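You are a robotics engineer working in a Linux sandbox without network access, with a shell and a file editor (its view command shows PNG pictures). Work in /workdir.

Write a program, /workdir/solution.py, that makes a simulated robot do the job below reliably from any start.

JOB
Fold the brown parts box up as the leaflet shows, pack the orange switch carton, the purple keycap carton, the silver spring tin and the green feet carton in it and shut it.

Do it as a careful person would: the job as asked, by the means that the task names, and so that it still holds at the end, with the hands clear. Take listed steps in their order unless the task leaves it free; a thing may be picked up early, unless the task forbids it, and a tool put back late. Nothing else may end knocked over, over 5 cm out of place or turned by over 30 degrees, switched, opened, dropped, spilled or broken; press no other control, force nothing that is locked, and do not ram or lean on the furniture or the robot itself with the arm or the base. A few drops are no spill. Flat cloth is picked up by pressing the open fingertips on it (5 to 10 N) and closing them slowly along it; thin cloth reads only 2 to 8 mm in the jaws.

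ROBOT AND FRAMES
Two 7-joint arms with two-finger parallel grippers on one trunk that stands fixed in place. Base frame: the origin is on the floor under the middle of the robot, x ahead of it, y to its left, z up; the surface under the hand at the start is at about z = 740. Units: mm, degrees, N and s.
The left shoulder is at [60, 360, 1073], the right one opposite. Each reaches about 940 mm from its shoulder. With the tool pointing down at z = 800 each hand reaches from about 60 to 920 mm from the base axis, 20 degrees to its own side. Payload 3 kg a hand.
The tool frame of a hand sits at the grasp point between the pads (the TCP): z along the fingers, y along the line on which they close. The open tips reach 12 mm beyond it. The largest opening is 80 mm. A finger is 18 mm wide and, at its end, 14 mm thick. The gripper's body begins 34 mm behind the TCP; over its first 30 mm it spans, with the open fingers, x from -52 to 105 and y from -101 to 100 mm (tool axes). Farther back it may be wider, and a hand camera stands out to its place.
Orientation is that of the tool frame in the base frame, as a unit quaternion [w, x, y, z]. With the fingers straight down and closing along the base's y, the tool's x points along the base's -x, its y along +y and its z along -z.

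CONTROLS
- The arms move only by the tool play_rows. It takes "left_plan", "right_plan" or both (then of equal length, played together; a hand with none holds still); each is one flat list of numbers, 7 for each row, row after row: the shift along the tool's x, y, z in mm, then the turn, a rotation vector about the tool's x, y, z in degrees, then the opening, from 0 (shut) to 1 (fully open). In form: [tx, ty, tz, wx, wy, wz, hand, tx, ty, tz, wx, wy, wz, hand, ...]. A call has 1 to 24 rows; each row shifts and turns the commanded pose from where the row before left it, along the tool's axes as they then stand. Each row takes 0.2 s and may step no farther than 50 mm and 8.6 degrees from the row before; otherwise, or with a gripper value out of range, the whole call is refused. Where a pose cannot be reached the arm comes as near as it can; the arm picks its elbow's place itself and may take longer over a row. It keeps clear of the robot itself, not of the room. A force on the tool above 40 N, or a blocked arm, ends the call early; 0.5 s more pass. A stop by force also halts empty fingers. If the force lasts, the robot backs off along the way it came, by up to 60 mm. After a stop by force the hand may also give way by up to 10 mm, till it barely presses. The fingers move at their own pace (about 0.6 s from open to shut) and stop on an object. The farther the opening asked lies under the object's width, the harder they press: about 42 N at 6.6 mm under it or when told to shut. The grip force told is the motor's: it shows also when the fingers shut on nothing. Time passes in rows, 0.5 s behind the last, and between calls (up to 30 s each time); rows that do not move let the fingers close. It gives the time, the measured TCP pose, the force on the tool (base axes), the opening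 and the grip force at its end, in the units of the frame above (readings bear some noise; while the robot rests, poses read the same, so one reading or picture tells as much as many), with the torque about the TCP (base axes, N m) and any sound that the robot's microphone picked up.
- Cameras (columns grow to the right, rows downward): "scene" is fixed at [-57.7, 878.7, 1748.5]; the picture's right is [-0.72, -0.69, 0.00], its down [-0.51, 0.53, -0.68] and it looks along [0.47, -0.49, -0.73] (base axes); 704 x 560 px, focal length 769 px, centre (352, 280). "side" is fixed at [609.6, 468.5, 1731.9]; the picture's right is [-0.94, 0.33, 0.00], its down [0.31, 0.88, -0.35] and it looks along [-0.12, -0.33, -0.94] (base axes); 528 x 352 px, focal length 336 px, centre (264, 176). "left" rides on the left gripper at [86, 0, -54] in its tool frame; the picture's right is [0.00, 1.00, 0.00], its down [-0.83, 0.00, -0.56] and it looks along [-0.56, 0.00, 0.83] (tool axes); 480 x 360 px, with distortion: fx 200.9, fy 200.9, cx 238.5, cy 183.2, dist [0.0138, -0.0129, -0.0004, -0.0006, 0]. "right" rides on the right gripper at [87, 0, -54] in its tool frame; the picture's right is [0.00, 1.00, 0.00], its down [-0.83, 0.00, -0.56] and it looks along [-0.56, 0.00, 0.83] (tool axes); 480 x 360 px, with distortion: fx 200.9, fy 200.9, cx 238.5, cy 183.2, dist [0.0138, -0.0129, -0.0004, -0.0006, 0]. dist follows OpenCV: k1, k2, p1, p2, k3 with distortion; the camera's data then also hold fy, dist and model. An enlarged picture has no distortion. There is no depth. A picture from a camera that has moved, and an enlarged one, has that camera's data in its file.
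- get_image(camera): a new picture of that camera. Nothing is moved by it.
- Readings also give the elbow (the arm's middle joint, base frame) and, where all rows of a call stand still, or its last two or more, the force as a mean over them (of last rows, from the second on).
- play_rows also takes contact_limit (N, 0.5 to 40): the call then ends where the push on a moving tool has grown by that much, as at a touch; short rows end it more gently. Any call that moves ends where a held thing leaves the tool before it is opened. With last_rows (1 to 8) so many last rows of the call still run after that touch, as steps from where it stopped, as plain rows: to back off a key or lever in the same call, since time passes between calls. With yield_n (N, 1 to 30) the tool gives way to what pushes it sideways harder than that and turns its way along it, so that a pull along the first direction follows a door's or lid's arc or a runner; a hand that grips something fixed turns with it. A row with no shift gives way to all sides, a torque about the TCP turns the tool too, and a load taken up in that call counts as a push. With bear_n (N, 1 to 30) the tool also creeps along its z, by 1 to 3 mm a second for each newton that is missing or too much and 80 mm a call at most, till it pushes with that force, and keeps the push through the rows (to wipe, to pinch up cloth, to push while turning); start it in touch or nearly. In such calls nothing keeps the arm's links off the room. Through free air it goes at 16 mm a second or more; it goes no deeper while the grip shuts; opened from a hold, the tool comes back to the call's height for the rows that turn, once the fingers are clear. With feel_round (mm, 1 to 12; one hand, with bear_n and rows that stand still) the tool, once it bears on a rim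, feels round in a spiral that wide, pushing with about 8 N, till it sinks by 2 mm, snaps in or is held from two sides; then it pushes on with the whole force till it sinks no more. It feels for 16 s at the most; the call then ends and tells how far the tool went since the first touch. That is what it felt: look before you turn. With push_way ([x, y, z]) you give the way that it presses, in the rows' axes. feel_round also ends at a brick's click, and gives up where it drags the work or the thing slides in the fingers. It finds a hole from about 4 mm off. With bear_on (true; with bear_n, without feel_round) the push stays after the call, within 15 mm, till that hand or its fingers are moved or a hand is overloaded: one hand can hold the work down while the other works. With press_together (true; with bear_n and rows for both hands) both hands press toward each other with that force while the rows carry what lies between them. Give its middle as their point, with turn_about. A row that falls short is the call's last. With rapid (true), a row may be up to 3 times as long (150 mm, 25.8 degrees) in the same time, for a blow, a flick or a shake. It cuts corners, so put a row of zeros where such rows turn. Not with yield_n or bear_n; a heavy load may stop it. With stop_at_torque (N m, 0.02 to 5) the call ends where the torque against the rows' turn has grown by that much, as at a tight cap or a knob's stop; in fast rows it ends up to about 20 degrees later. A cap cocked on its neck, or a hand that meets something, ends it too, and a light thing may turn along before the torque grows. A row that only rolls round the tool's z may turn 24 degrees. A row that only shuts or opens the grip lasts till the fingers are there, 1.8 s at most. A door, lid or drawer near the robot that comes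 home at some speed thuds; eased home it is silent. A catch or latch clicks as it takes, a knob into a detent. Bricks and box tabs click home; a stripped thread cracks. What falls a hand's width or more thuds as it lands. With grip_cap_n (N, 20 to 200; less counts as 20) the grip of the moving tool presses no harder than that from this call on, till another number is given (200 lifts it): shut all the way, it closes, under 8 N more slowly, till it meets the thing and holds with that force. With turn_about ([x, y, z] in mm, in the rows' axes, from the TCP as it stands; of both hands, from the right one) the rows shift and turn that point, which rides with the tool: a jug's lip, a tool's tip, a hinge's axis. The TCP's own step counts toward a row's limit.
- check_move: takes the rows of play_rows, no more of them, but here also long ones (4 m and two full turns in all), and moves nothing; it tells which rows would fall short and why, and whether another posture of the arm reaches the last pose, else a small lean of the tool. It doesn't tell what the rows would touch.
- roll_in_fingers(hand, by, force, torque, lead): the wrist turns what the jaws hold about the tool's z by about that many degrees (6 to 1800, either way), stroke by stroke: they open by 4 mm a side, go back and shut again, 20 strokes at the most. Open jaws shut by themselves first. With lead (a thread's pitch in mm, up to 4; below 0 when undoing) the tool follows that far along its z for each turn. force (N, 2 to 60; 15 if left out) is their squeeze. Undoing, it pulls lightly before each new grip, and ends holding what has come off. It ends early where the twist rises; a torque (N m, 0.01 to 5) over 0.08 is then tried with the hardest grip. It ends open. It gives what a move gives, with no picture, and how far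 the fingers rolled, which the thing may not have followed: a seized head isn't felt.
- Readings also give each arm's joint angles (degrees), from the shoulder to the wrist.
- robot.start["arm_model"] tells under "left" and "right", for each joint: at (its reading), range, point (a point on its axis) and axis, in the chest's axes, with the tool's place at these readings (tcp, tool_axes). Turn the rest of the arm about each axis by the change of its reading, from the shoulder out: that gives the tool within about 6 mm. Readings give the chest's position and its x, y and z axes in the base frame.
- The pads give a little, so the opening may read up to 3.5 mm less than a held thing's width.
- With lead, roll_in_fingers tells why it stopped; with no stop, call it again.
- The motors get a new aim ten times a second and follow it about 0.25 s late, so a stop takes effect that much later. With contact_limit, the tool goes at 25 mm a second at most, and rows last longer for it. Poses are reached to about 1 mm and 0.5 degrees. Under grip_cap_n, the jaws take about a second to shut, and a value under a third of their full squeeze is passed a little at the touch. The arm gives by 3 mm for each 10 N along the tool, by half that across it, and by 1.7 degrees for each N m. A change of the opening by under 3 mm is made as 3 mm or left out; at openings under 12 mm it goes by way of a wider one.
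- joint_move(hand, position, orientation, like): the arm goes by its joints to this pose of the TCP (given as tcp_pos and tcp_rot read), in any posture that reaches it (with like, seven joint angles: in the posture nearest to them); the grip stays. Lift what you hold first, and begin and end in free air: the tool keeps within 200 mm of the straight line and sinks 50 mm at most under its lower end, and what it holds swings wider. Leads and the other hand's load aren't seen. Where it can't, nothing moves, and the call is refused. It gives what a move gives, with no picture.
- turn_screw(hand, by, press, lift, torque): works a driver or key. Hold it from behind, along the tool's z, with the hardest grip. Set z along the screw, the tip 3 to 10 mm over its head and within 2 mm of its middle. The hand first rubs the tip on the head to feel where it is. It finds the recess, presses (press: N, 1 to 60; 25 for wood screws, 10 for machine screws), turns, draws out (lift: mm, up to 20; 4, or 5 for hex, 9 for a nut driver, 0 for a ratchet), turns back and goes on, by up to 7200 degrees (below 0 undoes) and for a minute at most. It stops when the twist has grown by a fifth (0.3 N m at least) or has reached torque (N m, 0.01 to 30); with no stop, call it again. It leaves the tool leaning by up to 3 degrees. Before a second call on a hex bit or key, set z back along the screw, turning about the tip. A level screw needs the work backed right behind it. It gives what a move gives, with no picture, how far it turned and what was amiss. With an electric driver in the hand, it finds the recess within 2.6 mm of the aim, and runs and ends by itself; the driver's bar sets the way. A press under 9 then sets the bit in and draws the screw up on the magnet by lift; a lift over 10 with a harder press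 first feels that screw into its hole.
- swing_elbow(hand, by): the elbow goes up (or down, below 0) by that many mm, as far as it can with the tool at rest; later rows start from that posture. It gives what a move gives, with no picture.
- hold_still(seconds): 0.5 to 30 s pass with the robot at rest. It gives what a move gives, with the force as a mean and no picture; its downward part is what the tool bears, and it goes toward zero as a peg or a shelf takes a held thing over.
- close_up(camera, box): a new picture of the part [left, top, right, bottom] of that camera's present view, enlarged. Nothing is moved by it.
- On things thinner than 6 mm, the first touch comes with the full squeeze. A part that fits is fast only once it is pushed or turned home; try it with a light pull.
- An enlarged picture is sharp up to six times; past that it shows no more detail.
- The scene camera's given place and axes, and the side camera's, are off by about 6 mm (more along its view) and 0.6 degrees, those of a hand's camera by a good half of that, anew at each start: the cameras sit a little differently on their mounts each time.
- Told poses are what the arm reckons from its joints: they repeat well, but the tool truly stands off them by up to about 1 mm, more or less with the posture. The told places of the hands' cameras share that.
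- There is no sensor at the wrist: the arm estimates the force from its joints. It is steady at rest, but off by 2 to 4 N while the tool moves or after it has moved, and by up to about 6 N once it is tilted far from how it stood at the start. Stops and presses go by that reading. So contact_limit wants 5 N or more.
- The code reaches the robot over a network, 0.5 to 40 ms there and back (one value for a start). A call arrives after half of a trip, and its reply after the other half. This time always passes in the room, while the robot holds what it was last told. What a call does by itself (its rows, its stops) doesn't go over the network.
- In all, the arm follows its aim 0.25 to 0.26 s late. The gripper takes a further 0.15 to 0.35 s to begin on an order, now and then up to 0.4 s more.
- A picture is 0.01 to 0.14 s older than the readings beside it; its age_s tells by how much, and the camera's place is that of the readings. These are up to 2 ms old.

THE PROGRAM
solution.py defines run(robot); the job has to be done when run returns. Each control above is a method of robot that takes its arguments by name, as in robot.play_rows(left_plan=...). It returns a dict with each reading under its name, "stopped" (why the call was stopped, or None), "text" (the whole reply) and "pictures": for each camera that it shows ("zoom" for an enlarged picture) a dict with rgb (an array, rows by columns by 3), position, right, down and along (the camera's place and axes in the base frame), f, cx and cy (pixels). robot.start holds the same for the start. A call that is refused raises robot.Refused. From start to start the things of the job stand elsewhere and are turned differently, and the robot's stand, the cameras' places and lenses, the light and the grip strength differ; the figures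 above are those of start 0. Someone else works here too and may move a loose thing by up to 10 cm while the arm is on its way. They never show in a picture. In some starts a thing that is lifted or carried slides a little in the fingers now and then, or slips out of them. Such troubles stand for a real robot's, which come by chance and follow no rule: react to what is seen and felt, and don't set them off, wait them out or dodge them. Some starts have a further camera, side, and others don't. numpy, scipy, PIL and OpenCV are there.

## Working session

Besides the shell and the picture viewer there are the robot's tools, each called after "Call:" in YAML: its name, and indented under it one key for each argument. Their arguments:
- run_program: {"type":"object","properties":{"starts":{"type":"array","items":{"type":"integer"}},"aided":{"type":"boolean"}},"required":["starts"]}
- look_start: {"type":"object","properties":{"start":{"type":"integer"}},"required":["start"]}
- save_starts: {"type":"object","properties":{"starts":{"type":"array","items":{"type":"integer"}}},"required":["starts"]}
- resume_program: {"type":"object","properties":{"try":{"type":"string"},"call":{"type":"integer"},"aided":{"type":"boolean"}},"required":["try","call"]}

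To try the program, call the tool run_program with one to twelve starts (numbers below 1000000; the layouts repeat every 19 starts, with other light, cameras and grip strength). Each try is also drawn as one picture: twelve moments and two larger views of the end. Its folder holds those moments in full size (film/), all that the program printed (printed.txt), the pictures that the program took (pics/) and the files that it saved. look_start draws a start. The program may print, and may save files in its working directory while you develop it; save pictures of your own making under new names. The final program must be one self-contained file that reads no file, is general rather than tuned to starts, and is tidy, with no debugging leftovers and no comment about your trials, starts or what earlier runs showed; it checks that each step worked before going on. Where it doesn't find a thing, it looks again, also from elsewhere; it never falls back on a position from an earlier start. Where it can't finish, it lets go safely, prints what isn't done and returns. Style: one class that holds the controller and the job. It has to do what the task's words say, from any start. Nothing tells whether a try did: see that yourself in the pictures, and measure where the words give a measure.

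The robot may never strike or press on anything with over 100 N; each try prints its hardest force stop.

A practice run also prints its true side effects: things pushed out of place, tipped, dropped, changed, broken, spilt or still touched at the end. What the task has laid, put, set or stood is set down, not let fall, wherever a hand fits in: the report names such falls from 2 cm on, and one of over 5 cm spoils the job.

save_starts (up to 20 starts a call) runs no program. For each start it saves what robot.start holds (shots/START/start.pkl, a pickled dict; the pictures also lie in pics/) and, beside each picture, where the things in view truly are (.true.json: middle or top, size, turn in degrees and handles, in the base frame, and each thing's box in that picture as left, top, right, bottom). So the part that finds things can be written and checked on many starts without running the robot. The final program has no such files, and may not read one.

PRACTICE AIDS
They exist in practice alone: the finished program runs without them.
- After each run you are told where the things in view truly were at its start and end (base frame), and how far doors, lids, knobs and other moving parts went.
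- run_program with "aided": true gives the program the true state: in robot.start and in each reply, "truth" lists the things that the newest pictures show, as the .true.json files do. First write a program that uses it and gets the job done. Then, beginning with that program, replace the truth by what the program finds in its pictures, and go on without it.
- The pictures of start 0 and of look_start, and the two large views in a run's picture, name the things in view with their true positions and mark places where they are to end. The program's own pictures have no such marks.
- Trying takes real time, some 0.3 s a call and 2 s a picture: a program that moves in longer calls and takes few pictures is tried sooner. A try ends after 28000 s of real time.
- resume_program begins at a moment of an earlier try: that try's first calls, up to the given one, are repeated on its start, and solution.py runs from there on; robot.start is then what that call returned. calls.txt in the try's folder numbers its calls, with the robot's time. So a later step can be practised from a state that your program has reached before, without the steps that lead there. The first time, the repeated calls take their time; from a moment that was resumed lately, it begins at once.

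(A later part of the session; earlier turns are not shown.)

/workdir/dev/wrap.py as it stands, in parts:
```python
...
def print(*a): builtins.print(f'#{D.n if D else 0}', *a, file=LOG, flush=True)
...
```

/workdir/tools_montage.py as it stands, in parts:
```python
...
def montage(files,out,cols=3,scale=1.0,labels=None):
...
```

```bash
cd /workdir; cat src/c_vision.py src/f_pack.py src/g_shut.py
```

```text
    # ---------------------------------------------------------------- seeing

    def photograph(self, hand):
        """A picture without distortion, with the parts that the robot hides marked."""
        picture = self.call('get_image', camera=hand)['pictures'][hand]
        K = np.array([[picture['f'], 0, picture['cx']], [0, picture.get('fy', picture['f']), picture['cy']], [0, 0, 1]])
        rgb = np.asarray(picture['rgb'], np.float32)
        maps = cv2.initUndistortRectifyMap(K, np.asarray(picture.get('dist', np.zeros(5)), float), None, K,
                                           rgb.shape[1::-1], cv2.CV_32FC1)
        view = {'hand': hand, 'K': K, 'eye': vec(*picture['position']),
                'axes': np.array([picture[key] for key in ('right', 'down', 'along')], float),
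                'rgb': cv2.remap(rgb, *maps, cv2.INTER_LINEAR, borderMode=cv2.BORDER_REPLICATE)}
        robot = []
        for which in HANDS:
            point, R, opening = self.measured(which)
            parts = gripper(opening)
            if which != hand:
                parts += [block((-55, 110), (-20, 20), (-90, -42)), block((-70, 70), (-70, 90), (-360, -108))]
            robot += [part @ R.T + point for part in parts]
        view['hidden'] = cv2.dilate(self.silhouette(view, robot), np.ones((9, 9), np.uint8)) > 0
        if hand not in self.white:
            self.white[hand] = self.table_colour(view)
        return self.classify(view)

    def classify(self, view):
        """Add two maps: 'plain' is 1 on the table and 0 on card in any shade, 'card' marks the brown pixels."""
        red, green, blue = np.moveaxis(view['rgb'] / self.white[view['hand']], -1, 0)
        view['plain'] = ((blue - 0.62 * red) / 0.38).astype(np.float32)
        red, green, blue = (cv2.GaussianBlur(c, (0, 0), 0.8) for c in (red, green, blue))
        warmth = (red - blue) / (red + green + blue + 0.05)
        view['card'] = (warmth > 0.065) & (warmth < 0.33) & (green < red) & (green > blue) & (red > 0.12)
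        return view

    def table_colour(self, view):
        spots = block(np.arange(400, 760, 6), np.arange(-350, 560, 6), [TABLE])
        rgb = self.sample(view, view['rgb'], spots)[self.visible(view, spots)]
        warmth = (rgb[:, 0] - rgb[:, 2]) / (rgb.sum(1) + 1)
        grey = (warmth > -0.08) & (warmth < 0.1) & (rgb.min(1) > 60)
        if grey.sum() < 100:
            raise Setback('the table is not in view')
        return np.median(rgb[grey & (warmth <= np.percentile(warmth[grey], 70))], 0)

    def to_camera(self, view, points, mount=None):
        mount = self.mount[view['hand']] if mount is None else mount
        return ((points - view['eye']) @ view['axes'].T - mount[:3]) @ rot(mount[3:])

    def project(self, view, points, mount=None):
        local = self.to_camera(view, points, mount)
        return (local / np.maximum(local[..., 2:], 1e-3)) @ view['K'][:2].T

    @staticmethod
    def lookup(image, pixels, outside=0):
        """An image's values at pixel coordinates of any shape."""
        flat = np.clip(pixels, -9999, 9999).astype(np.float32).reshape(-1, 2)
        rows = np.resize(flat, (len(flat) // 1000 + 1, 1000, 2))
        values = cv2.remap(image.astype(np.float32), rows, None, cv2.INTER_LINEAR, borderValue=outside)
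        return values.reshape(-1, *image.shape[2:])[:len(flat)].reshape(pixels.shape[:-1] + image.shape[2:])

    def sample(self, view, image, points):
        return self.lookup(image, self.project(view, points))

    def visible(self, view, points):
        return self.sample(view, ~view['hidden'], points) > 0.99

    def rim(self, view, solid):
        """The corners of a convex solid's outline in a view, as weights of the solid's own corners."""
        depth = self.to_camera(view, solid)[:, 2] - 15
        own = np.eye(len(solid))
        weights = [*own[depth > 0], *((depth[i] * own[j] - depth[j] * own[i]) / (depth[i] - depth[j])
                                      for i in np.flatnonzero(depth > 0) for j in np.flatnonzero(depth <= 0))]
        if len(weights) < 3:
            return own[:0]
        weights = np.array(weights)
        pixels = self.project(view, weights @ solid).astype(np.float32)
        return weights[cv2.convexHull(pixels, returnPoints=False).ravel()]

    def silhouette(self, view, solids):
        mask = np.zeros(view['rgb'].shape[:2], np.uint8)
        for solid in solids:
            corners = self.rim(view, solid) @ solid
            if len(corners) > 2:
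                cv2.fillPoly(mask, [np.round(8 * self.project(view, corners)).astype(np.int32)], 1, shift=3)
        return mask

    def outline(self, view, solids, cover):
        """Spots along the visible outline of solids, as weights of all their corners, and its normals."""
        starts = np.cumsum([0, *map(len, solids)])
        spots, normals = [np.zeros((0, starts[-1]))], [np.zeros((0, 2))]
        for solid, start in zip(solids, starts):
            rim = self.rim(view, solid)
            pixels = self.project(view, rim @ solid)
            for i in range(len(rim)):
                count = round(np.linalg.norm((rim[i] - rim[i - 1]) @ solid) / 4)
                du, dv = pixels[i] - pixels[i - 1]
                if count and np.hypot(du, dv) > 1:
                    t = (np.arange(count)[:, None] + 0.5) / count
                    spots.append(np.zeros((count, starts[-1])))
                    spots[-1][:, start:start + len(solid)] = rim[i - 1] + (rim[i] - rim[i - 1]) * t
                    normals.append(np.tile(vec(dv, -du) / np.hypot(du, dv), (count, 1)))
        spots, normals = np.vstack(spots), np.vstack(normals)
        across = self.project(view, spots @ np.vstack(solids))[:, None] + normals[:, None] * vec(-3, 2, 4)[:, None]
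        free = (self.lookup(self.silhouette(view, solids), across[:, 1:]) < 0.3).all(1)
        free &= (self.lookup(cover, across, outside=1) < 0.01).all(1)
        return spots[free], normals[free]

    def edges(self, image, pixels, normals, reach):
        """How far along each normal the image steps up from about 0 toward 1; NaN where it does not."""
        offsets = np.arange(-reach - 2.5, reach + 2.6, 0.5)
        line = self.lookup(image, pixels[:, None] + normals[:, None] * offsets[:, None], outside=np.nan)
        inside, outside, slope = line[:, :-10], line[:, 10:], line[:, 7:-3] - line[:, 3:-7]
        offsets = offsets[5:-5]
        good = (outside - inside > 0.3) & (inside < 0.45 * outside)
        merit = np.where(good, np.nan_to_num(slope) * (1 - 0.3 * (offsets / reach) ** 2), 0)
        near = np.abs(offsets - offsets[merit.argmax(1), None]) < 1.1
        weight = np.where(near, np.maximum(np.nan_to_num(slope), 0) ** 3, 0)
        return np.where(merit.max(1) > 0.12, weight @ offsets / (weight.sum(1) + 1e-9), np.nan)

    def fit(self, views, shape, start, spread, image='plain', reaches=(9, 5, 3, 3), mounts=False):
        """Adjust the values of shape(values), a list of convex solids, till its outline lies on the edges.

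        With `mounts` the last twelve values are the errors of the two cameras' mounts.
        Gives the values and, for each view, how many outline spots were found and how many looked for.
        """
        def mount(values, view):
            return values[-12:].reshape(2, 6)[list(HANDS).index(view['hand'])] if mounts else None

        start, spread = np.array(start, float), np.array(spread, float)
        values = start.copy()
        for reach in reaches:
            solids = shape(values)
            trials = [(trial, np.vstack(shape(trial))) for trial in values + 0.05 * np.eye(len(values))]
            slopes, misses, tally = [np.zeros((0, len(values)))], [[]], []
            for view in views:
                spots, normals = self.outline(view, solids, view.get('cover', view['hidden']))
                pixels = self.project(view, spots @ np.vstack(solids))
                miss = self.edges(view[image], pixels, normals, reach)
                found = np.isfinite(miss)
                moves = [((self.project(view, spots[found] @ corners, mount(trial, view)) - pixels[found])
                          * normals[found]).sum(1) / 0.05 for trial, corners in trials]
                slopes.append(np.array(moves).T)
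                misses.append(miss[found])
                tally.append(((np.abs(miss[found]) < 1.5).sum(), len(miss)))
            slope, miss, change = np.vstack(slopes), np.concatenate(misses), np.zeros(len(values))
            for scale in (reach / 2, reach / 4, reach / 6):
                weight = 0.4 / (1 + ((miss - slope @ change) / scale) ** 2)
                change = np.linalg.solve(slope.T * weight @ slope + np.diag(spread ** -2),
                                         slope.T @ (weight * miss) + (start - values) / spread ** 2)
            values += change
            if mounts:
                self.mount = dict(zip(HANDS, values[-12:].reshape(2, 6).copy()))
        return values, np.array(tally)

    def panels(self, box, angle):
        """The corners of all panels in the base frame."""
        placed = {'floor': (rot(Z, box[2]), vec(*box[:2], TABLE))}
        for name, (parent, crease, azimuth, _) in list(PANELS.items())[1:]:
            R, origin = placed[parent]
            fold = rot(heading(azimuth - 90), angle.get(name, 0))
            placed[name] = R @ fold, origin + R @ (crease - fold @ crease)
        return [PANELS[name][3] @ R.T + origin for name, (R, origin) in placed.items()]

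    def fit_box(self, views, spread=(6, 6, 3), reaches=(9, 5, 3, 3)):
        """The box's place and the angles of its raised panels, with the tally of the fit."""
        raised = [name for name in CREASES if self.angle[name] > 0 and name not in self.locked]

        def shape(values):
            return self.panels(values, {**self.angle, **dict(zip(raised, values[3:]))})

        values, tally = self.fit(views, shape, [*self.box, *(self.angle[name] for name in raised)],
                                 [*spread, *[4] * len(raised)], reaches=reaches)
        return values[:3], dict(zip(raised, np.maximum(values[3:], 0))), tally.sum(0)

    def mismatch(self, views, angle):
        """How many pixels tell against the box having these angles."""
        solids = self.panels(self.box, {**self.angle, **angle})
        return sum(((self.silhouette(view, solids) != view['card']) & ~view['hidden']).sum() for view in views)

    def search(self, views, masks, shape, near, level, cell, half, turns):
        """The place (x, y, yaw) where the shadows that shape(place) casts from the cameras cover the masks best."""
        xs, ys = np.arange(200, 950, cell), np.arange(-450, 750, cell)
        xs, ys = (np.pad(v, half, 'reflect', reflect_type='odd') for v in (xs, ys))
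        spots = block(xs, ys, [level]).reshape(len(xs), len(ys), 3)
        on_table = (spots[..., 0] > 200) & (spots[..., 0] < 950)
        maps = [((2 * self.sample(view, mask, spots) - 1) * self.visible(view, spots) * on_table).astype(np.float32)
                for view, mask in zip(views, masks)]
        best = -np.inf
        for yaw in turns:
            score = 0
            for view, seen in zip(views, maps):
                shadow = np.zeros((2 * half + 1, 2 * half + 1), np.uint8)
                for solid in shape((*near, yaw)):
                    rays = solid - view['eye']
                    cast = (view['eye'] + rays * (level - view['eye'][2]) / rays[:, 2:])[:, :2]
                    corners = np.round((cast - near)[:, ::-1] / cell + half).astype(np.int32)
                    cv2.fillPoly(shadow, [cv2.convexHull(corners)], 1)
                pattern = 2.0 * shadow - cv2.dilate(shadow, np.ones((half // 5 | 1,) * 2, np.uint8))
                score = score + cv2.matchTemplate(seen, pattern.astype(np.float32), cv2.TM_CCORR)
            i, j = np.unravel_index(score.argmax(), score.shape)
            if score[i, j] > best:
                best, place = score[i, j], vec(xs[i + half], ys[j + half], yaw)
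        return place

    def search_box(self, views):
        return self.search(views, [view['card'] for view in views], lambda box: self.panels(box, self.angle),
                           vec(520, 200) if self.box is None else self.box[:2], TABLE, 5, 69, range(-180, 180, 3))

    def coloured(self, view, name):
        """The pixels that have a part's colour; those of the tin are grey and unlike their surroundings."""
        rgb = cv2.GaussianBlur(view['rgb'], (0, 0), 0.8)
        hue, saturation, _ = cv2.split(cv2.cvtColor(rgb / self.white[view['hand']], cv2.COLOR_RGB2HSV))
        if PARTS[name].hues:
            return (saturation > 0.13) & (hue > PARTS[name].hues[0]) & (hue < PARTS[name].hues[1])
        return (saturation < 0.13) & (np.abs(rgb - cv2.medianBlur(rgb.astype(np.uint8), 91)).max(-1) > 20)

    def set_off(self, view, solid):
        """Add the map 'ground', 0 for the colours inside a solid's outline and 1 for those round it, and 'cover'."""
        middle = solid.mean(0)
        before = [panel for panel in self.panels(self.box, self.angle)
                  if np.prod((np.array([view['eye'], middle]) - panel[0]) @ (panel[len(panel) // 2] - panel[0])) < 0]
        view['cover'] = view['hidden'] | (self.silhouette(view, before) > 0)
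        mask = self.silhouette(view, [solid])
        bins = tuple(np.moveaxis(view['rgb'].clip(0, 255).astype(int) // 8, -1, 0))
        shares = []
        for area in (cv2.erode(mask, np.ones((5, 5))), cv2.dilate(mask, np.ones((25, 25))) - cv2.dilate(mask, np.ones((5, 5)))):
            counts = np.zeros((32, 32, 32))
            np.add.at(counts, bins, area * ~view['cover'])
            shares.append(gaussian_filter(counts, 1.0)[bins] / (counts.sum() + 1) + 1e-6)
        view['ground'] = (shares[1] / sum(shares)).astype(np.float32)
        return (mask > 0) & ~view['cover']

    def fit_part(self, views, name, place):
        """A part's (x, y, yaw, level) fitted from near `place`, or None if it is not seen there."""
        spread = [6, 6, 6 if PARTS[name].hues else 0.1, 2 if len(views) > 1 else 0.1]
        for reaches in ((8, 5), (4, 3), (3, 3)):
            areas = [self.set_off(view, top_face(name, *place)) for view in views]
            place, tally = self.fit(views, lambda values: [top_face(name, *values)], place, spread, 'ground', reaches)
        found, sought = tally.sum(0)
        share = np.mean([self.coloured(view, name)[area].sum() / (area.sum() + 1) for view, area in zip(views, areas)])
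        self.part_quality = int(found), int(sought), round(float(share), 2)
        return place if found > 0.7 * sought + 3 and share > 0.2 else None

    def search_part(self, views, name, near):
        part = PARTS[name]
        masks = [self.coloured(view, name) for view in views]
        for _ in range(3):
            rough = self.search(views, masks, lambda place: [top_face(name, *place)], near,
                                TABLE + CARD + part.size[2], 2.5, 30, range(0, 180, 10) if part.hues else [0])
            place = self.fit_part(views, name, (*rough, TABLE + CARD))
            if place is not None:
                return place
            for view, mask in zip(views, masks):
                mask &= self.silhouette(view, [top_face(name, *rough)]) == 0
        return None

    # ---------------------------------------------------------------- packing

    def find_part(self, name):
        """Look for a part from two sides: on the tray, then in the box and round about."""
        for spot in (self.tray_middle, self.box[:2], (420, -60), (650, -60), (420, -300), (650, -300)):
            views = []
            for camera in (270, 180):
                self.travel({'right': (vec(*spot, TABLE + 210) + 70 * heading(camera), tool(camera), OPEN)}, 130)
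                views.append(self.photograph('right'))
            place = self.search_part(views, name, vec(*spot))
            if place is not None:
                return place
        raise Impasse(f'the {name} was not found')

    def pick(self, name):
        """Come down on a part, looking again on the way, and grip it. Gives the pose of the grip."""
        width = PARTS[name].size[1]
        place = self.find_part(name)
        camera = wrap(2 * place[2], 540) / 2 if PARTS[name].hues else 270

        def grip(up=0.0, opening=min(OPEN, width + 18)):
            turn = wrap(2 * (place[2] - camera)) / 2 if PARTS[name].hues else 0
            return tip((*place[:2], place[3] + 9 + up), tool(camera + turn), opening)

        for up in (85, 30):
            self.travel({'right': grip(up)}, 0)
            self.play({'right': [grip(up)]})
            place = self.fit_part([self.photograph('right')], name, place)
            if place is None:
                raise Setback(f'the {name} has moved')
        self.play({'right': [grip(30)]})
        self.play({'right': [grip()]}, 5, contact_limit=10)
        self.play({'right': [grip(opening=0)]})
        if not width - 5 < self.width('right') < width + 2:
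            raise Setback(f'the fingers missed the {name}')
        return grip(opening=0)

    def set_down(self, pose):
        """Lower the held part to a base-frame pose and leave it there."""
        self.play({'right': [shifted(pose, 40 * Z)]}, 25)
        self.play({'right': [shifted(pose, 6 * Z)]}, 5, contact_limit=8)
        self.play({'right': [shifted(pose, -Z)]}, 2)
        self.nudge('right', opening=self.width('right') + 8)
        self.rise('right', 100)

    def pack(self, name):
        part = PARTS[name]
        self.stand_aside('left')
        grip = self.pick(name)
        goal = tip((*part.place, CARD + 9), tool(part.turn), 0)
        try:
            self.approach('right', goal, 92)
            if self.width('right') < part.size[1] - 5:
                raise Setback(f'the {name} has slipped out')
            self.set_down(self.to_base(goal))
        except Setback:
            if part.size[1] - 5 < self.width('right') < part.size[1] + 2:
                self.travel({'right': grip}, 92)
                self.set_down(grip)
            raise
        place = vec(*self.at((*part.place, 0))[:2], self.box[2] + part.turn, TABLE + CARD)
        self.nudge('right', opening=OPEN)
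        seen = self.fit_part([self.photograph('right')], name, place)
        if seen is None or np.linalg.norm(seen[:2] - place[:2]) > 8:
            raise Setback(f'the {name} does not lie in its place')
        self.packed.add(name)

    # ---------------------------------------------------------------- shutting

    def behind_lid(self, back, lid, along=55, lean=55, depth=3, opening=OPEN):
        """The pose in which the fingertips push on the outside of the lid, so far along it."""
        R, normal = tool(270, 90, lean), vec(0, *circle(back + lid - 90))
        clear = CARD / 2 - depth + max(0, 17.5 * R[:, 0] @ normal)
        return tip(self.on_lid(back, lid, along) - 22 * X + clear * normal, R, opening, x=8.75)

    def before_flap(self, lid, flap, off=1.5):
        """The pose in which the edge of a pad touches the outside of the flap, with the back wall up."""
        angle = 89.5 + lid + flap
        y, z = self.on_lid(89.5, lid)[1:] + 33 * circle(angle) + off * circle(angle - 90)
        return self.flap_finger(y, max(z, 62))

    @staticmethod
    def flap_finger(y, z):
        return pad((52, y, z), tool(0, 270, 30), 56, 270)

    def raise_lid(self):
        """Hold the front wall down and push back wall and lid over from behind, till the flap hangs over the box."""
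        def on_wall(y, z):
            return tip((97, y, z), tool(270, 270, 45), OPEN, x=8.75)

        stations = np.array([(0, 0, 92, 45), (30, 10, 92, 50), (55, 14, 92, 55), (78, 16, 80, 55),
                             (88, 24, 62, 55), (89, 40, 55, 55), (89, 52, 55, 55)])
        back, lid = self.angle['back wall'], self.angle['lid']
        way = [[np.interp(total, stations[:, :2].sum(1), column) for column in stations.T]
               for total in np.arange(141, min(back + lid, 135), -5)[::-1]]
        entry = self.behind_lid(back, lid, *way[0][2:], depth=-8, opening=32)
        entry = shifted(entry, Z * max(0, 24 - entry[0][2]))
        self.approach('right', on_wall(-58, 62), 130)
        self.move('right', [on_wall(-58, 62), on_wall(-58, 54)], 20)
        self.move('right', [on_wall(-58, 45)], 1.5)
        self.hover('left', shifted(entry, 80 * Y), 200)
        self.angle.update({'back wall': 89.5, 'lid': 90, 'lid flap': 90})
        self.move('left', [shifted(entry, 80 * Y)])
        self.move('left', [entry], 10)
        self.move('left', [self.behind_lid(*station, depth=2, opening=32) for station in way], 12)
        self.move('right', [on_wall(-58, 56), on_wall(-105, 58), on_wall(-140, 100)], 10)

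    def shut(self):
        """Bring the lid down while a finger steers the flap in behind the front wall."""
        self.raise_lid()
        self.move('right', [self.flap_finger(-150, 140)])
        self.move('left', [self.behind_lid(89.5, lid) for lid in (56, 60)], 6)
        self.move('right', [self.before_flap(61.5, 60, off) for off in (25, 6)], 15)
        self.move('right', [self.before_flap(61.5, flap) for flap in range(60, 121, 5)], 4)
        way = np.linspace(0, 1, 7)[1:]
        self.play({'right': [self.to_base(self.before_flap(61.5 + 9 * t, 120 - 3 * t)) for t in way],
                   'left': [self.to_base(self.behind_lid(89.5, 60 + 9 * t)) for t in way]}, 6)
        self.move('left', [self.behind_lid(89.5, lid, lean=lean) for lid, lean in ((72, 53), (74, 51))], 4)
        self.entered = self.lag('left')
        self.move('right', [self.flap_finger(*spot) for spot in ((-48, 62), (-62, 68), (-90, 110), (-160, 140))], 8)
        for lid, lean in ((80, 42), (84, 38), (88, 35), (90, 35)):
            self.move('left', [self.behind_lid(89.5, lid, lean=lean)], 4)
            if self.lag('left')[2] > 9:
                raise Setback('the flap did not go in')
        self.wait(8)
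        self.nudge('left', 20 * Z, step=2)
        self.rise('left', 130)

    # ---------------------------------------------------------------- the job

    def is_shut(self):
        return self.angle['back wall'] > 80 and self.angle['back wall'] + self.angle['lid'] > 174

    def steps(self):
        def checked(what, done, work, tries):
            return what, lambda: self.achieve(what, done, work, tries)

        return [('find the blank', self.survey), ('fold the box', self.fold),
                *(checked(f'pack the {name}', partial(self.packed.__contains__, name), partial(self.pack, name), 6)
                  for name in PARTS),
                checked('shut the lid', self.is_shut, self.shut, 5)]

    def do_job(self):
        steps = self.steps()
        for k, (_, step) in enumerate(steps):
            try:
                step()
            except (Setback, Impasse) as why:
                self.let_go()
                print(f'Stopped: {why}. Not done: {", ".join(what for what, _ in steps[k:])}.')
                return
        print('The box is folded, packed and shut.')


def run(robot):
    BoxPacker(robot).do_job()
```

```bash
cd /workdir; cat dev/wrap.py m.sh r.sh lg.sh l1.sh ed.py; cat tmp/body.py; cat vt.py
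```

```text
# ---- development wrapper
import builtins, pickle, sys, traceback
np.set_printoptions(precision=1, suppress=True, linewidth=200)
LOG = open('log.txt', 'w')
def print(*a): builtins.print(f'#{D.n if D else 0}', *a, file=LOG, flush=True)
D = None
def short(n): return ''.join(w[0] for w in n.split()) if ' ' in n else n
class Dev(BoxPacker):
    n = 0; k = 0; carrying = None; step = ''
    def pick(s, name):
        s.carrying = None; r = super().pick(name); s.carrying = name; return r
    def achieve(s, what, *a, **k):
        s.step = what; super().achieve(what, *a, **k)
    def call(s, control, **a):
        s.n += 1; r = super().call(control, **a)
        if r.get('heard'): print('HEARD', r['heard'])
        if control == 'get_image':
            for t in r.get('truth', []):
                name = t['name'].replace('brown parts box ', ''); old = s.T.get(name)
                if old and 'now' not in t and 'brown' not in t['name'] and np.linalg.norm(vec(*t['centre']) - old['centre']) > 12 and (t['name'] != s.carrying or t.get('tilt', 0) > 3): print('MOVED', name[:6], vec(*old['centre']), vec(*t['centre']), t.get('yaw'), t.get('tilt'))
                s.T[name] = t
        return r
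    def true_box(s):
        b = s.T.get('brown parts box')
        if not b: return vec(0, 0, 0), {}
        return vec(*b['centre'][:2], b['yaw']), {n: s.T[n]['now'] for n in CREASES if n in s.T}
    def photograph(s, hand):
        v = super().photograph(hand); s.k += 1; s.last_k = s.k
        keep = {k: (v[k].round().astype('u1') if k == 'rgb' else v[k]) for k in ('hand', 'K', 'eye', 'axes', 'rgb', 'hidden')}
        pickle.dump((keep, s.T, s.state()), open(f'v{s.k:03d}.pkl', 'wb'))
        return v
    def state(s): return {k: v for k, v in vars(s).items() if k not in ('robot', 'readings', 'T')}
    def report(s, t):
        b, a = s.true_box(); e = s.box - b; e[2] = wrap(e[2])
        ch = [f"{short(n)}={a[n]:.0f}" + (f"/{s.angle[n]:.0f}" if abs(a[n] - s.angle[n]) > 5 else '') for n in a if abs(a[n] - s.shown.get(n, 0)) > 6 or abs(a[n] - s.angle[n]) > 10]
        s.shown = {**s.shown, **a}
        odd = np.abs(e).max() > 1.6 or s.tal == '' if isinstance(s.tal, str) else np.abs(e).max() > 1.6 or s.tal[0] < .85 * s.tal[1]
        print(f"v{s.k} {short(s.step or t)} {s.box.round().astype(int).tolist()}".replace(', ', ','), f'ERR {e} {s.tal}' if odd else '', *ch)
    def fit_box(s, *a, **k):
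        r = super().fit_box(*a, **k); s.tal = r[2]; s.fitted = r[0]; return r
    def survey(s):
        super().survey(); s.report('survey'); pickle.dump({k: getattr(s, k) for k in KEEP}, open(f's{s.n}.pkl', 'wb')); print('table', s.edge, s.leaflet, s.tray, s.tray_middle)
    def inspect(s, *a):
        super().inspect(*a); s.report('insp')
        pickle.dump({k: getattr(s, k) for k in KEEP}, open(f's{s.n}.pkl', 'wb'))
    def approach(s, hand, *a, **k):
        u = s.untouched; s.fitted = s.box
        try: super().approach(hand, *a, **k)
        finally:
            d = s.fitted - s.box if u else 0
            if u and (s.tal[0] < .6 * s.tal[1] or np.linalg.norm(d) > 1.5): print('  appr', hand[0], f'v{s.k}', d, s.tal)
    def pinch(s, hand, *a, **k):
        try: super().pinch(hand, *a, **k)
        finally:
            if VERB: print('  pinch', hand[0], s.width(hand), s.lag(hand))
    def lift_edge(s, hand, name, camera):
        print('  lift', hand[0], short(name), camera) if 'side' in name and len(s.tried) < 2 or s.tried.count((name, hand)) > 1 or hand not in name else 0; super().lift_edge(hand, name, camera)
    def play(s, ways, *a, **k):
        super().play(ways, *a, **k)
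        for h in ways:
            if VERB > 1:
                T = {x['name'].replace('brown parts box ', ''): x for c in CAMS for x in s.robot.get_image(camera=c).get('truth', [])}
                b = T.get('brown parts box')
                print(h[0], s.to_box(s.aim[h])[0] + TIP * s.to_box(s.aim[h])[1][:, 2], 'lag', s.lag(h), s.width(h), *[f"{short(n)}={T[n]['now']:.0f}" for n in WATCH if n in T], *([vec(*b['centre'], b['yaw'], b['tilt']).astype(int)] if b else []))
            p, R, _ = s.measured(h); e = np.linalg.norm(rotvec(R.T @ s.aim[h][1])); d = p - s.aim[h][0]
            if e > 2.5 or np.linalg.norm(d[:2]) > 7 or not -5 < d[2] < 14: print('  OFF', h[0], sys._getframe(2).f_code.co_name, d, f'{e:.1f}')
KEEP = ('box', 'angle', 'mount', 'white', 'edge', 'leaflet', 'tray', 'tray_middle', 'packed', 'locked', 'tried', 'aim')
VERB = 0; CAMS = (); WATCH = ()
def verb(watch=(), cams=('right',)): globals().update(VERB=2, WATCH=watch, CAMS=cams if watch else ())
def start(robot, state=None):
    global D
    D = Dev(robot); D.T = {}; D.shown = {}; D.tal = ''
    if state: vars(D).update(pickle.loads(__import__('base64').b64decode(state)))
    return D
def peek(d, t=''):
    r = d.robot.get_image(camera='scene'); T = {x['name'].replace('brown parts box ', ''): x for x in r.get('truth', [])}
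    b = T.get('brown parts box', {})
    print('PEEK', t, b.get('centre'), b.get('yaw'), b.get('tilt'), *[f"{short(n)}={T[n]['now']:.0f}" for n in ('back wall', 'lid', 'lid flap', 'left lid wing', 'right lid wing') if n in T])

def true_part(s, name):
    t = s.T.get(name)
    return vec(*t['centre'][:2], t['yaw'] + (0 if name[0] == 'o' else 90), t['foot_top_z'][0]), t.get('tilt')
def fit_part(s, views, name, place):
    r = BoxPacker.fit_part(s, views, name, place)
    if name in s.T:
        t, tilt = true_part(s, name); e = (vec(*place) if r is None else r) - t; e[2] = wrap(2 * e[2]) / 2 * (name[0] != 's')
        if r is None or np.abs(e).max() > 2.5 or tilt: print(f'  part {name[:3]} v{s.k}', 'NONE' if r is None else '', e, *s.part_quality, f'tilt {tilt}' if tilt else '')
    return r
Dev.fit_part = fit_part
#!/bin/bash
# m.sh "python body of run()"  -> dev build
cat src/*.py dev/wrap.py > solution.py; printf 'def run(robot):\n    %s\n' "$1" >> solution.py; python3 -m py_compile solution.py
#!/bin/bash
# r.sh run call|vN "body" -> dev build resuming with saved state
cat src/*.py dev/wrap.py > solution.py; printf 'STATE = "%s"\ndef run(robot):\n    d=start(robot, STATE)\n    %s\n' "$(python3 st.py $1 $2)" "$3" >> solution.py; python3 -m py_compile solution.py
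#!/bin/bash
for d in $(ls -d runs/* | sort -t/ -k2 -n | tail -${1:-1}); do echo "== $d"; cut -c1-${2:-150} $d/log.txt | tr '\n' '|' | sed 's/  */ /g'; echo; tail -3 $d/printed.txt | cut -c1-200; done
#!/bin/bash
d=runs/$(ls runs | tail -1); sed 's/  */ /g; s/\[ /[/g; s/\. / /g; s/\.\]/]/g' $d/log.txt | cut -c1-${1:-170}; tail -3 $d/printed.txt | cut -c1-200
import glob
def sub(*pairs):
    for old,new in zip(pairs[::2],pairs[1::2]):
        hits=[f for f in sorted(glob.glob('/workdir/src/*.py'))+['/workdir/dev/wrap.py'] if old in open(f).read()]
        assert len(hits)==1 and open(hits[0]).read().count(old)==1,(len(hits),old)
        s=open(hits[0]).read(); open(hits[0],'w').write(s.replace(old,new))
verb(('front wall','wall top','inner wall'),('right',))
    d.aim['right']=d.to_base(pad((50,-58,4),tool(0),0,90)); d.aim['left']=d.to_base(shifted(d.on_side(-1, 88, y=10, lean=30),-3*Z))
    for o,z in ((13,8),(13,4),(13,0),(13,-3),(13,-6),(13,6),(0,6),(0,0),(0,-6),(9,-6),(12,-6)):
        d.move('right',[pad((50,-58+o/2,z),tool(0),o,90)]*3,3,may_lose=True)
        if d.clicks: break
    d.call('close_up',camera='right',box=[120,60,360,240])
"""offline vision test helpers"""
import json,glob,pickle,numpy as np,cv2,time
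np.set_printoptions(precision=1,suppress=True,linewidth=200)
exec(''.join(open(f).read() for f in sorted(glob.glob('src/*.py'))))
class Fake:
    class Refused(Exception): pass
    def __init__(s,st): s.start=st
    def get_image(s,camera): return s.start
def draw(b,v,solids,scale=2,cover=None):
    im=cv2.resize(v['rgb'].clip(0,255).astype('u1')[...,::-1].copy(),None,fx=scale,fy=scale,interpolation=cv2.INTER_CUBIC)
    im[cv2.resize(v['hidden'].astype('u1'),None,fx=scale,fy=scale)>0]//=2
    sp,n=b.outline(v,solids,v.get('cover',v['hidden'])); px=b.project(v,sp@np.vstack(solids)); m=b.edges(v[cover or 'plain'],px,n,3)
    for p,e in zip(px,m): cv2.circle(im,tuple(np.round(((p+.5)*scale-.5)*8).astype(int)),10,(0,255,0) if abs(e)<1.5 else (0,0,255),-1,shift=3)
    return im
from tools_montage import montage
class B2(BoxPacker):
    def __init__(s): pass
def load(run,k):
    d=glob.glob(f'runs/{run:03d}_start*')[0] if isinstance(run,int) else 'runs/%03d_start%d'%run
    v,T,st=pickle.load(open(f'{d}/v{k:03d}.pkl','rb')); b=B2(); vars(b).update(st); v['rgb']=v['rgb'].astype('f4'); b.T=T
    b.classify(v); return b,v
def truth(b):
    t=b.T['brown parts box']; return vec(*t['centre'][:2],t['yaw']),{n:b.T[n]['now'] for n in CREASES if n in b.T}
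def show(run,ks,cols=2,sc=.75,fit=True):
    ims=[]
    for k in ks:
        b,v=load(run,k)
        if fit: b.box,a,t=b.fit_box([v],(1,1,.3),(5,3,3)); b.angle.update(a)
        ims.append(draw(b,v,b.panels(b.box,b.angle)))
    montage(ims,'tmp/a.png',cols,sc,list(ks))
def crop_part(b,v,solid,sc=5,r=42):
    c=b.project(v,solid.mean(0)).round().astype(int); P=100
    a=draw(b,v,[solid],sc,'ground'); a=cv2.copyMakeBorder(a,*[P*sc]*4,0)[(c[1]+P-r)*sc:(c[1]+P+r)*sc,(c[0]+P-r)*sc:(c[0]+P+r)*sc]
    g=cv2.resize((255*v['ground']).clip(0,255).astype('u1'),None,fx=sc,fy=sc,interpolation=0); g=cv2.copyMakeBorder(g,*[P*sc]*4,0)[(c[1]+P-r)*sc:(c[1]+P+r)*sc,(c[0]+P-r)*sc:(c[0]+P+r)*sc]
    return np.hstack([a,cv2.cvtColor(g,cv2.COLOR_GRAY2BGR)])
_fit=BoxPacker.fit
def fit(s,*a,**k):
    r=_fit(s,*a,**k); s.last_fit=r[0]; return r
BoxPacker.fit=fit
```

```bash
cd /workdir; ls; ls tries | tail -20
```

```text
__pycache__
b.sh
dev
dry.py
ed.py
geo.py
l1.sh
lg.sh
m.sh
pics
r.sh
runs
shots
solution.py
src
st.py
st.sh
start0
t.py
tmp
tools_montage.py
topview.py
v_tmp.py
vt.pyls: cannot access 'tries': No such file or directory
```

```bash
cd /workdir; ls runs | tail -30; ls pics tmp shots start0 start0/pics| head -80; cat st.py; cat dry.py | head -80
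```

```text
046_start4
047_start4
048_start4
049_start4
050_start4
051_start4
052_start4
053_start4
054_start4
055_start4
056_start4
057_start4
058_start4
059_start4
060_start4
061_start4
062_start4
063_start4
064_start4
065_start4
066_start4
067_start4
068_start0
068_start1
068_start15
068_start9
069_start9
070_start9
071_start9
072_start9
pics:

shots:
0
1
10
11
12
13
14
15
16
17
18
2
3
4
5
6
7
8
9

start0:
pics

start0/pics:
000_left.json
000_left.png
000_right.json
000_right.png
000_scene.json
000_scene.png
000_side.json
000_side.png

tmp:
a.png
b.png
body.py
chain.py
k.py
log.txt
m.png
m1.png
m2.png
m3.png
rect.png
t1.py
v.py
import sys,glob,pickle,base64,os
d=glob.glob(f'runs/{sys.argv[1]}*')[0]; a=sys.argv[2]
if a[0]=='v':
    k=int(a[1:]); st=pickle.load(open(f'{d}/v{k+1:03d}.pkl','rb'))[2]; st['aim']=pickle.load(open(f'{d}/v{k:03d}.pkl','rb'))[2]['aim']
    st={k:st[k] for k in ('box','angle','mount','white','edge','leaflet','tray','tray_middle','packed','locked','tried','aim')}
else: st=pickle.load(open(f'{d}/s{a}.pkl','rb'))
print(base64.b64encode(pickle.dumps(st)).decode())
"""dry run of solution.py on a kinematic fake robot: hand-hand gap, lowest body point, reach"""
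import sys,pickle,numpy as np,importlib.util,os
from scipy.spatial.transform import Rotation as Rot
from scipy.spatial import cKDTree
sys.path.insert(0,'dev'); import kin
def q2m(q): return Rot.from_quat([q[1],q[2],q[3],q[0]]).as_matrix()
def m2q(R): x,y,z,w=Rot.from_matrix(R).as_quat(); return [w,x,y,z]
class Fake:
    class Refused(Exception): pass
    def __init__(s,n,box):
        st=pickle.load(open(f'/workdir/shots/{n}/start.pkl','rb')); s.start=st; s.n=0; s.t=0
        st['truth']=[{'name':'brown parts box','centre':[box[0],box[1],741],'yaw':box[2],'tilt':0}]
        s.P={h:np.array(st[h+'_tcp_pos'],float) for h in('left','right')}; s.R={h:q2m(st[h+'_tcp_rot']) for h in s.P}; s.o={h:1 for h in s.P}
        s.q={h:np.array(st[h+'_joint angles']) for h in s.P}; s.arm={h:kin.Arm(kin.ARM[h]) for h in s.P}
    def reply(s):
        r={'stopped':None,'text':'','truth':[{'name':'brown parts box lid flap','centre':[520,285,1030]}],'pictures':s.start['pictures'],'time':s.t}
        for h in s.P:
            p=s.P[h].copy(); low=(kin.handpts(s.o[h])[:-len(kin.BODY)]@s.R[h].T+p)[:,2].min(); p[2]+=max(0,740.3-low)
            r.update({h+'_tcp_pos':p,h+'_tcp_rot':m2q(s.R[h]),h+'_gripper_width':80*s.o[h],h+'_wrist_force':[0,0,0],h+'_joint angles':s.q[h]})
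        return r
    def play_rows(s,left_plan=None,right_plan=None,**k):
        s.n+=1; pl={h:np.array(p).reshape(-1,7) for h,p in(('left',left_plan),('right',right_plan)) if p is not None}
        g=999; zb=999; ik=0; wr=999
        for i in range(len(next(iter(pl.values())))):
            s.t+=.2
            for h,p in pl.items():
                assert np.linalg.norm(p[i,:3])<=50 and np.linalg.norm(p[i,3:6])<=8.6 and 0<=p[i,6]<=1,p[i]
                s.P[h]=s.P[h]+s.R[h]@p[i,:3]; s.R[h]=s.R[h]@Rot.from_rotvec(np.radians(p[i,3:6])).as_matrix(); s.o[h]=p[i,6]
                s.q[h],e=s.arm[h].ik(s.P[h],s.R[h],s.q[h],20); ik=max(ik,e)
            M=s.reply(); H={h:kin.handpts(s.o[h])@s.R[h].T+M[h+'_tcp_pos'] for h in s.P}
            g=min(g,cKDTree(H['left']).query(H['right'],distance_upper_bound=60)[0].min())
            zb=min([zb]+[H[h][-len(kin.BODY):,2].min()-740 for h in pl])
        s.t+=.5
        if g<15 or zb<15 or ik>1: s.log(f'   dry #{s.n} {list(pl)} gap {g:.0f} bodyz {zb:.0f} ik {ik:.0f}')
        return s.reply()
    def joint_move(s,hand,position,orientation,like=None): s.n+=1; s.P[hand]=np.array(position); s.R[hand]=q2m(orientation); return s.reply()
    def hold_still(s,seconds): s.n+=1; s.t+=seconds+.5; return s.reply()
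    def get_image(s,**k): s.n+=1; return s.reply()
    close_up=get_image
os.chdir('/workdir/tmp')
sp=importlib.util.spec_from_file_location('sol','/workdir/solution.py'); m=importlib.util.module_from_spec(sp); sp.loader.exec_module(m)
f=Fake(4,[float(v) for v in sys.argv[1:4]] or (554,134,-78)); f.log=m.print; m.run(f)
print(''.join(l for l in open('log.txt') if 'dry' in l or 'ANG' in l),'time',f.t)
```

View /workdir/start0/pics/000_scene.png

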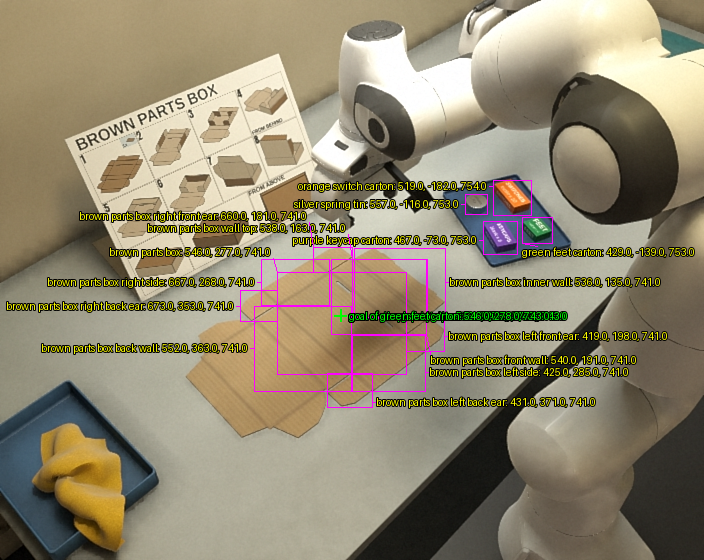

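```bash
cd /workdir; for d in runs/00[0-3]*; do echo $d; ls $d $d/pics | tr '\n' ' '; echo; done; cat runs/068_start15/printed.txt | tail -20
```

```text
runs/002_start0
runs/002_start0: calls.txt film film.png pics printed.txt solution.py  runs/002_start0/pics: 000_left.json 000_left.png 000_right.json 000_right.png 000_scene.json 000_scene.png 000_side.json 000_side.png 002_scene.json 002_scene.png 003_zoom.json 003_zoom.png 004_zoom.json 004_zoom.png 005_zoom.json 005_zoom.png 006_zoom.json 006_zoom.png 007_zoom.json 007_zoom.png 008_zoom.json 008_zoom.png 009_zoom.json 009_zoom.png 010_zoom.json 010_zoom.png 011_zoom.json 011_zoom.png 012_zoom.json 012_zoom.png 013_zoom.json 013_zoom.png 014_zoom.json 014_zoom.png 015_zoom.json 015_zoom.png 016_zoom.json 016_zoom.png 017_zoom.json 017_zoom.png 
runs/003_start4
runs/003_start4: calls.txt film film.png pics printed.txt solution.py  runs/003_start4/pics: 000_left.json 000_left.png 000_right.json 000_right.png 000_scene.json 000_scene.png 000_side.json 000_side.png 002_zoom.json 002_zoom.png 003_zoom.json 003_zoom.png 005_zoom.json 005_zoom.png 008_zoom.json 008_zoom.png 009_zoom.json 009_zoom.png 023_zoom.json 023_zoom.png 030_zoom.json 030_zoom.png 
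```

```bash
cd /workdir; python3 -c "
import cv2,glob
from tools_montage import montage
fs=sorted(glob.glob('runs/002_start0/pics/0*zoom.png'))
ims=[cv2.imread(f) for f in fs]
print([i.shape for i in ims])
montage(ims[:13],'tmp/a.png',4,0.5,[f[-12:-9] for f in fs[:13]])
"; cat tools_montage.py
```

```text
[(560, 704, 3), (560, 704, 3), (560, 704, 3), (560, 704, 3), (560, 704, 3), (560, 704, 3), (560, 704, 3), (560, 704, 3), (560, 704, 3), (560, 704, 3), (560, 704, 3), (560, 704, 3), (560, 704, 3), (560, 704, 3), (560, 704, 3)]
import sys,cv2,numpy as np
def montage(files,out,cols=3,scale=1.0,labels=None):
    ims=[cv2.imread(f) if isinstance(f,str) else f for f in files]
    h=max(i.shape[0] for i in ims);w=max(i.shape[1] for i in ims)
    rows=(len(ims)+cols-1)//cols
    M=np.zeros((rows*h,cols*w,3),np.uint8)
    for k,i in enumerate(ims):
        i=i.copy()
        if labels: cv2.putText(i,str(labels[k]),(5,25),0,0.8,(0,0,255),2)
        M[k//cols*h:k//cols*h+i.shape[0],k%cols*w:k%cols*w+i.shape[1]]=i
    if scale!=1: M=cv2.resize(M,None,fx=scale,fy=scale,interpolation=cv2.INTER_AREA if scale<1 else cv2.INTER_CUBIC)
    cv2.imwrite(out,M)
if __name__=='__main__':
    montage(sys.argv[4:],sys.argv[1],int(sys.argv[2]),float(sys.argv[3]),labels=[f.split('/')[-1][:-4] for f in sys.argv[4:]])
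```

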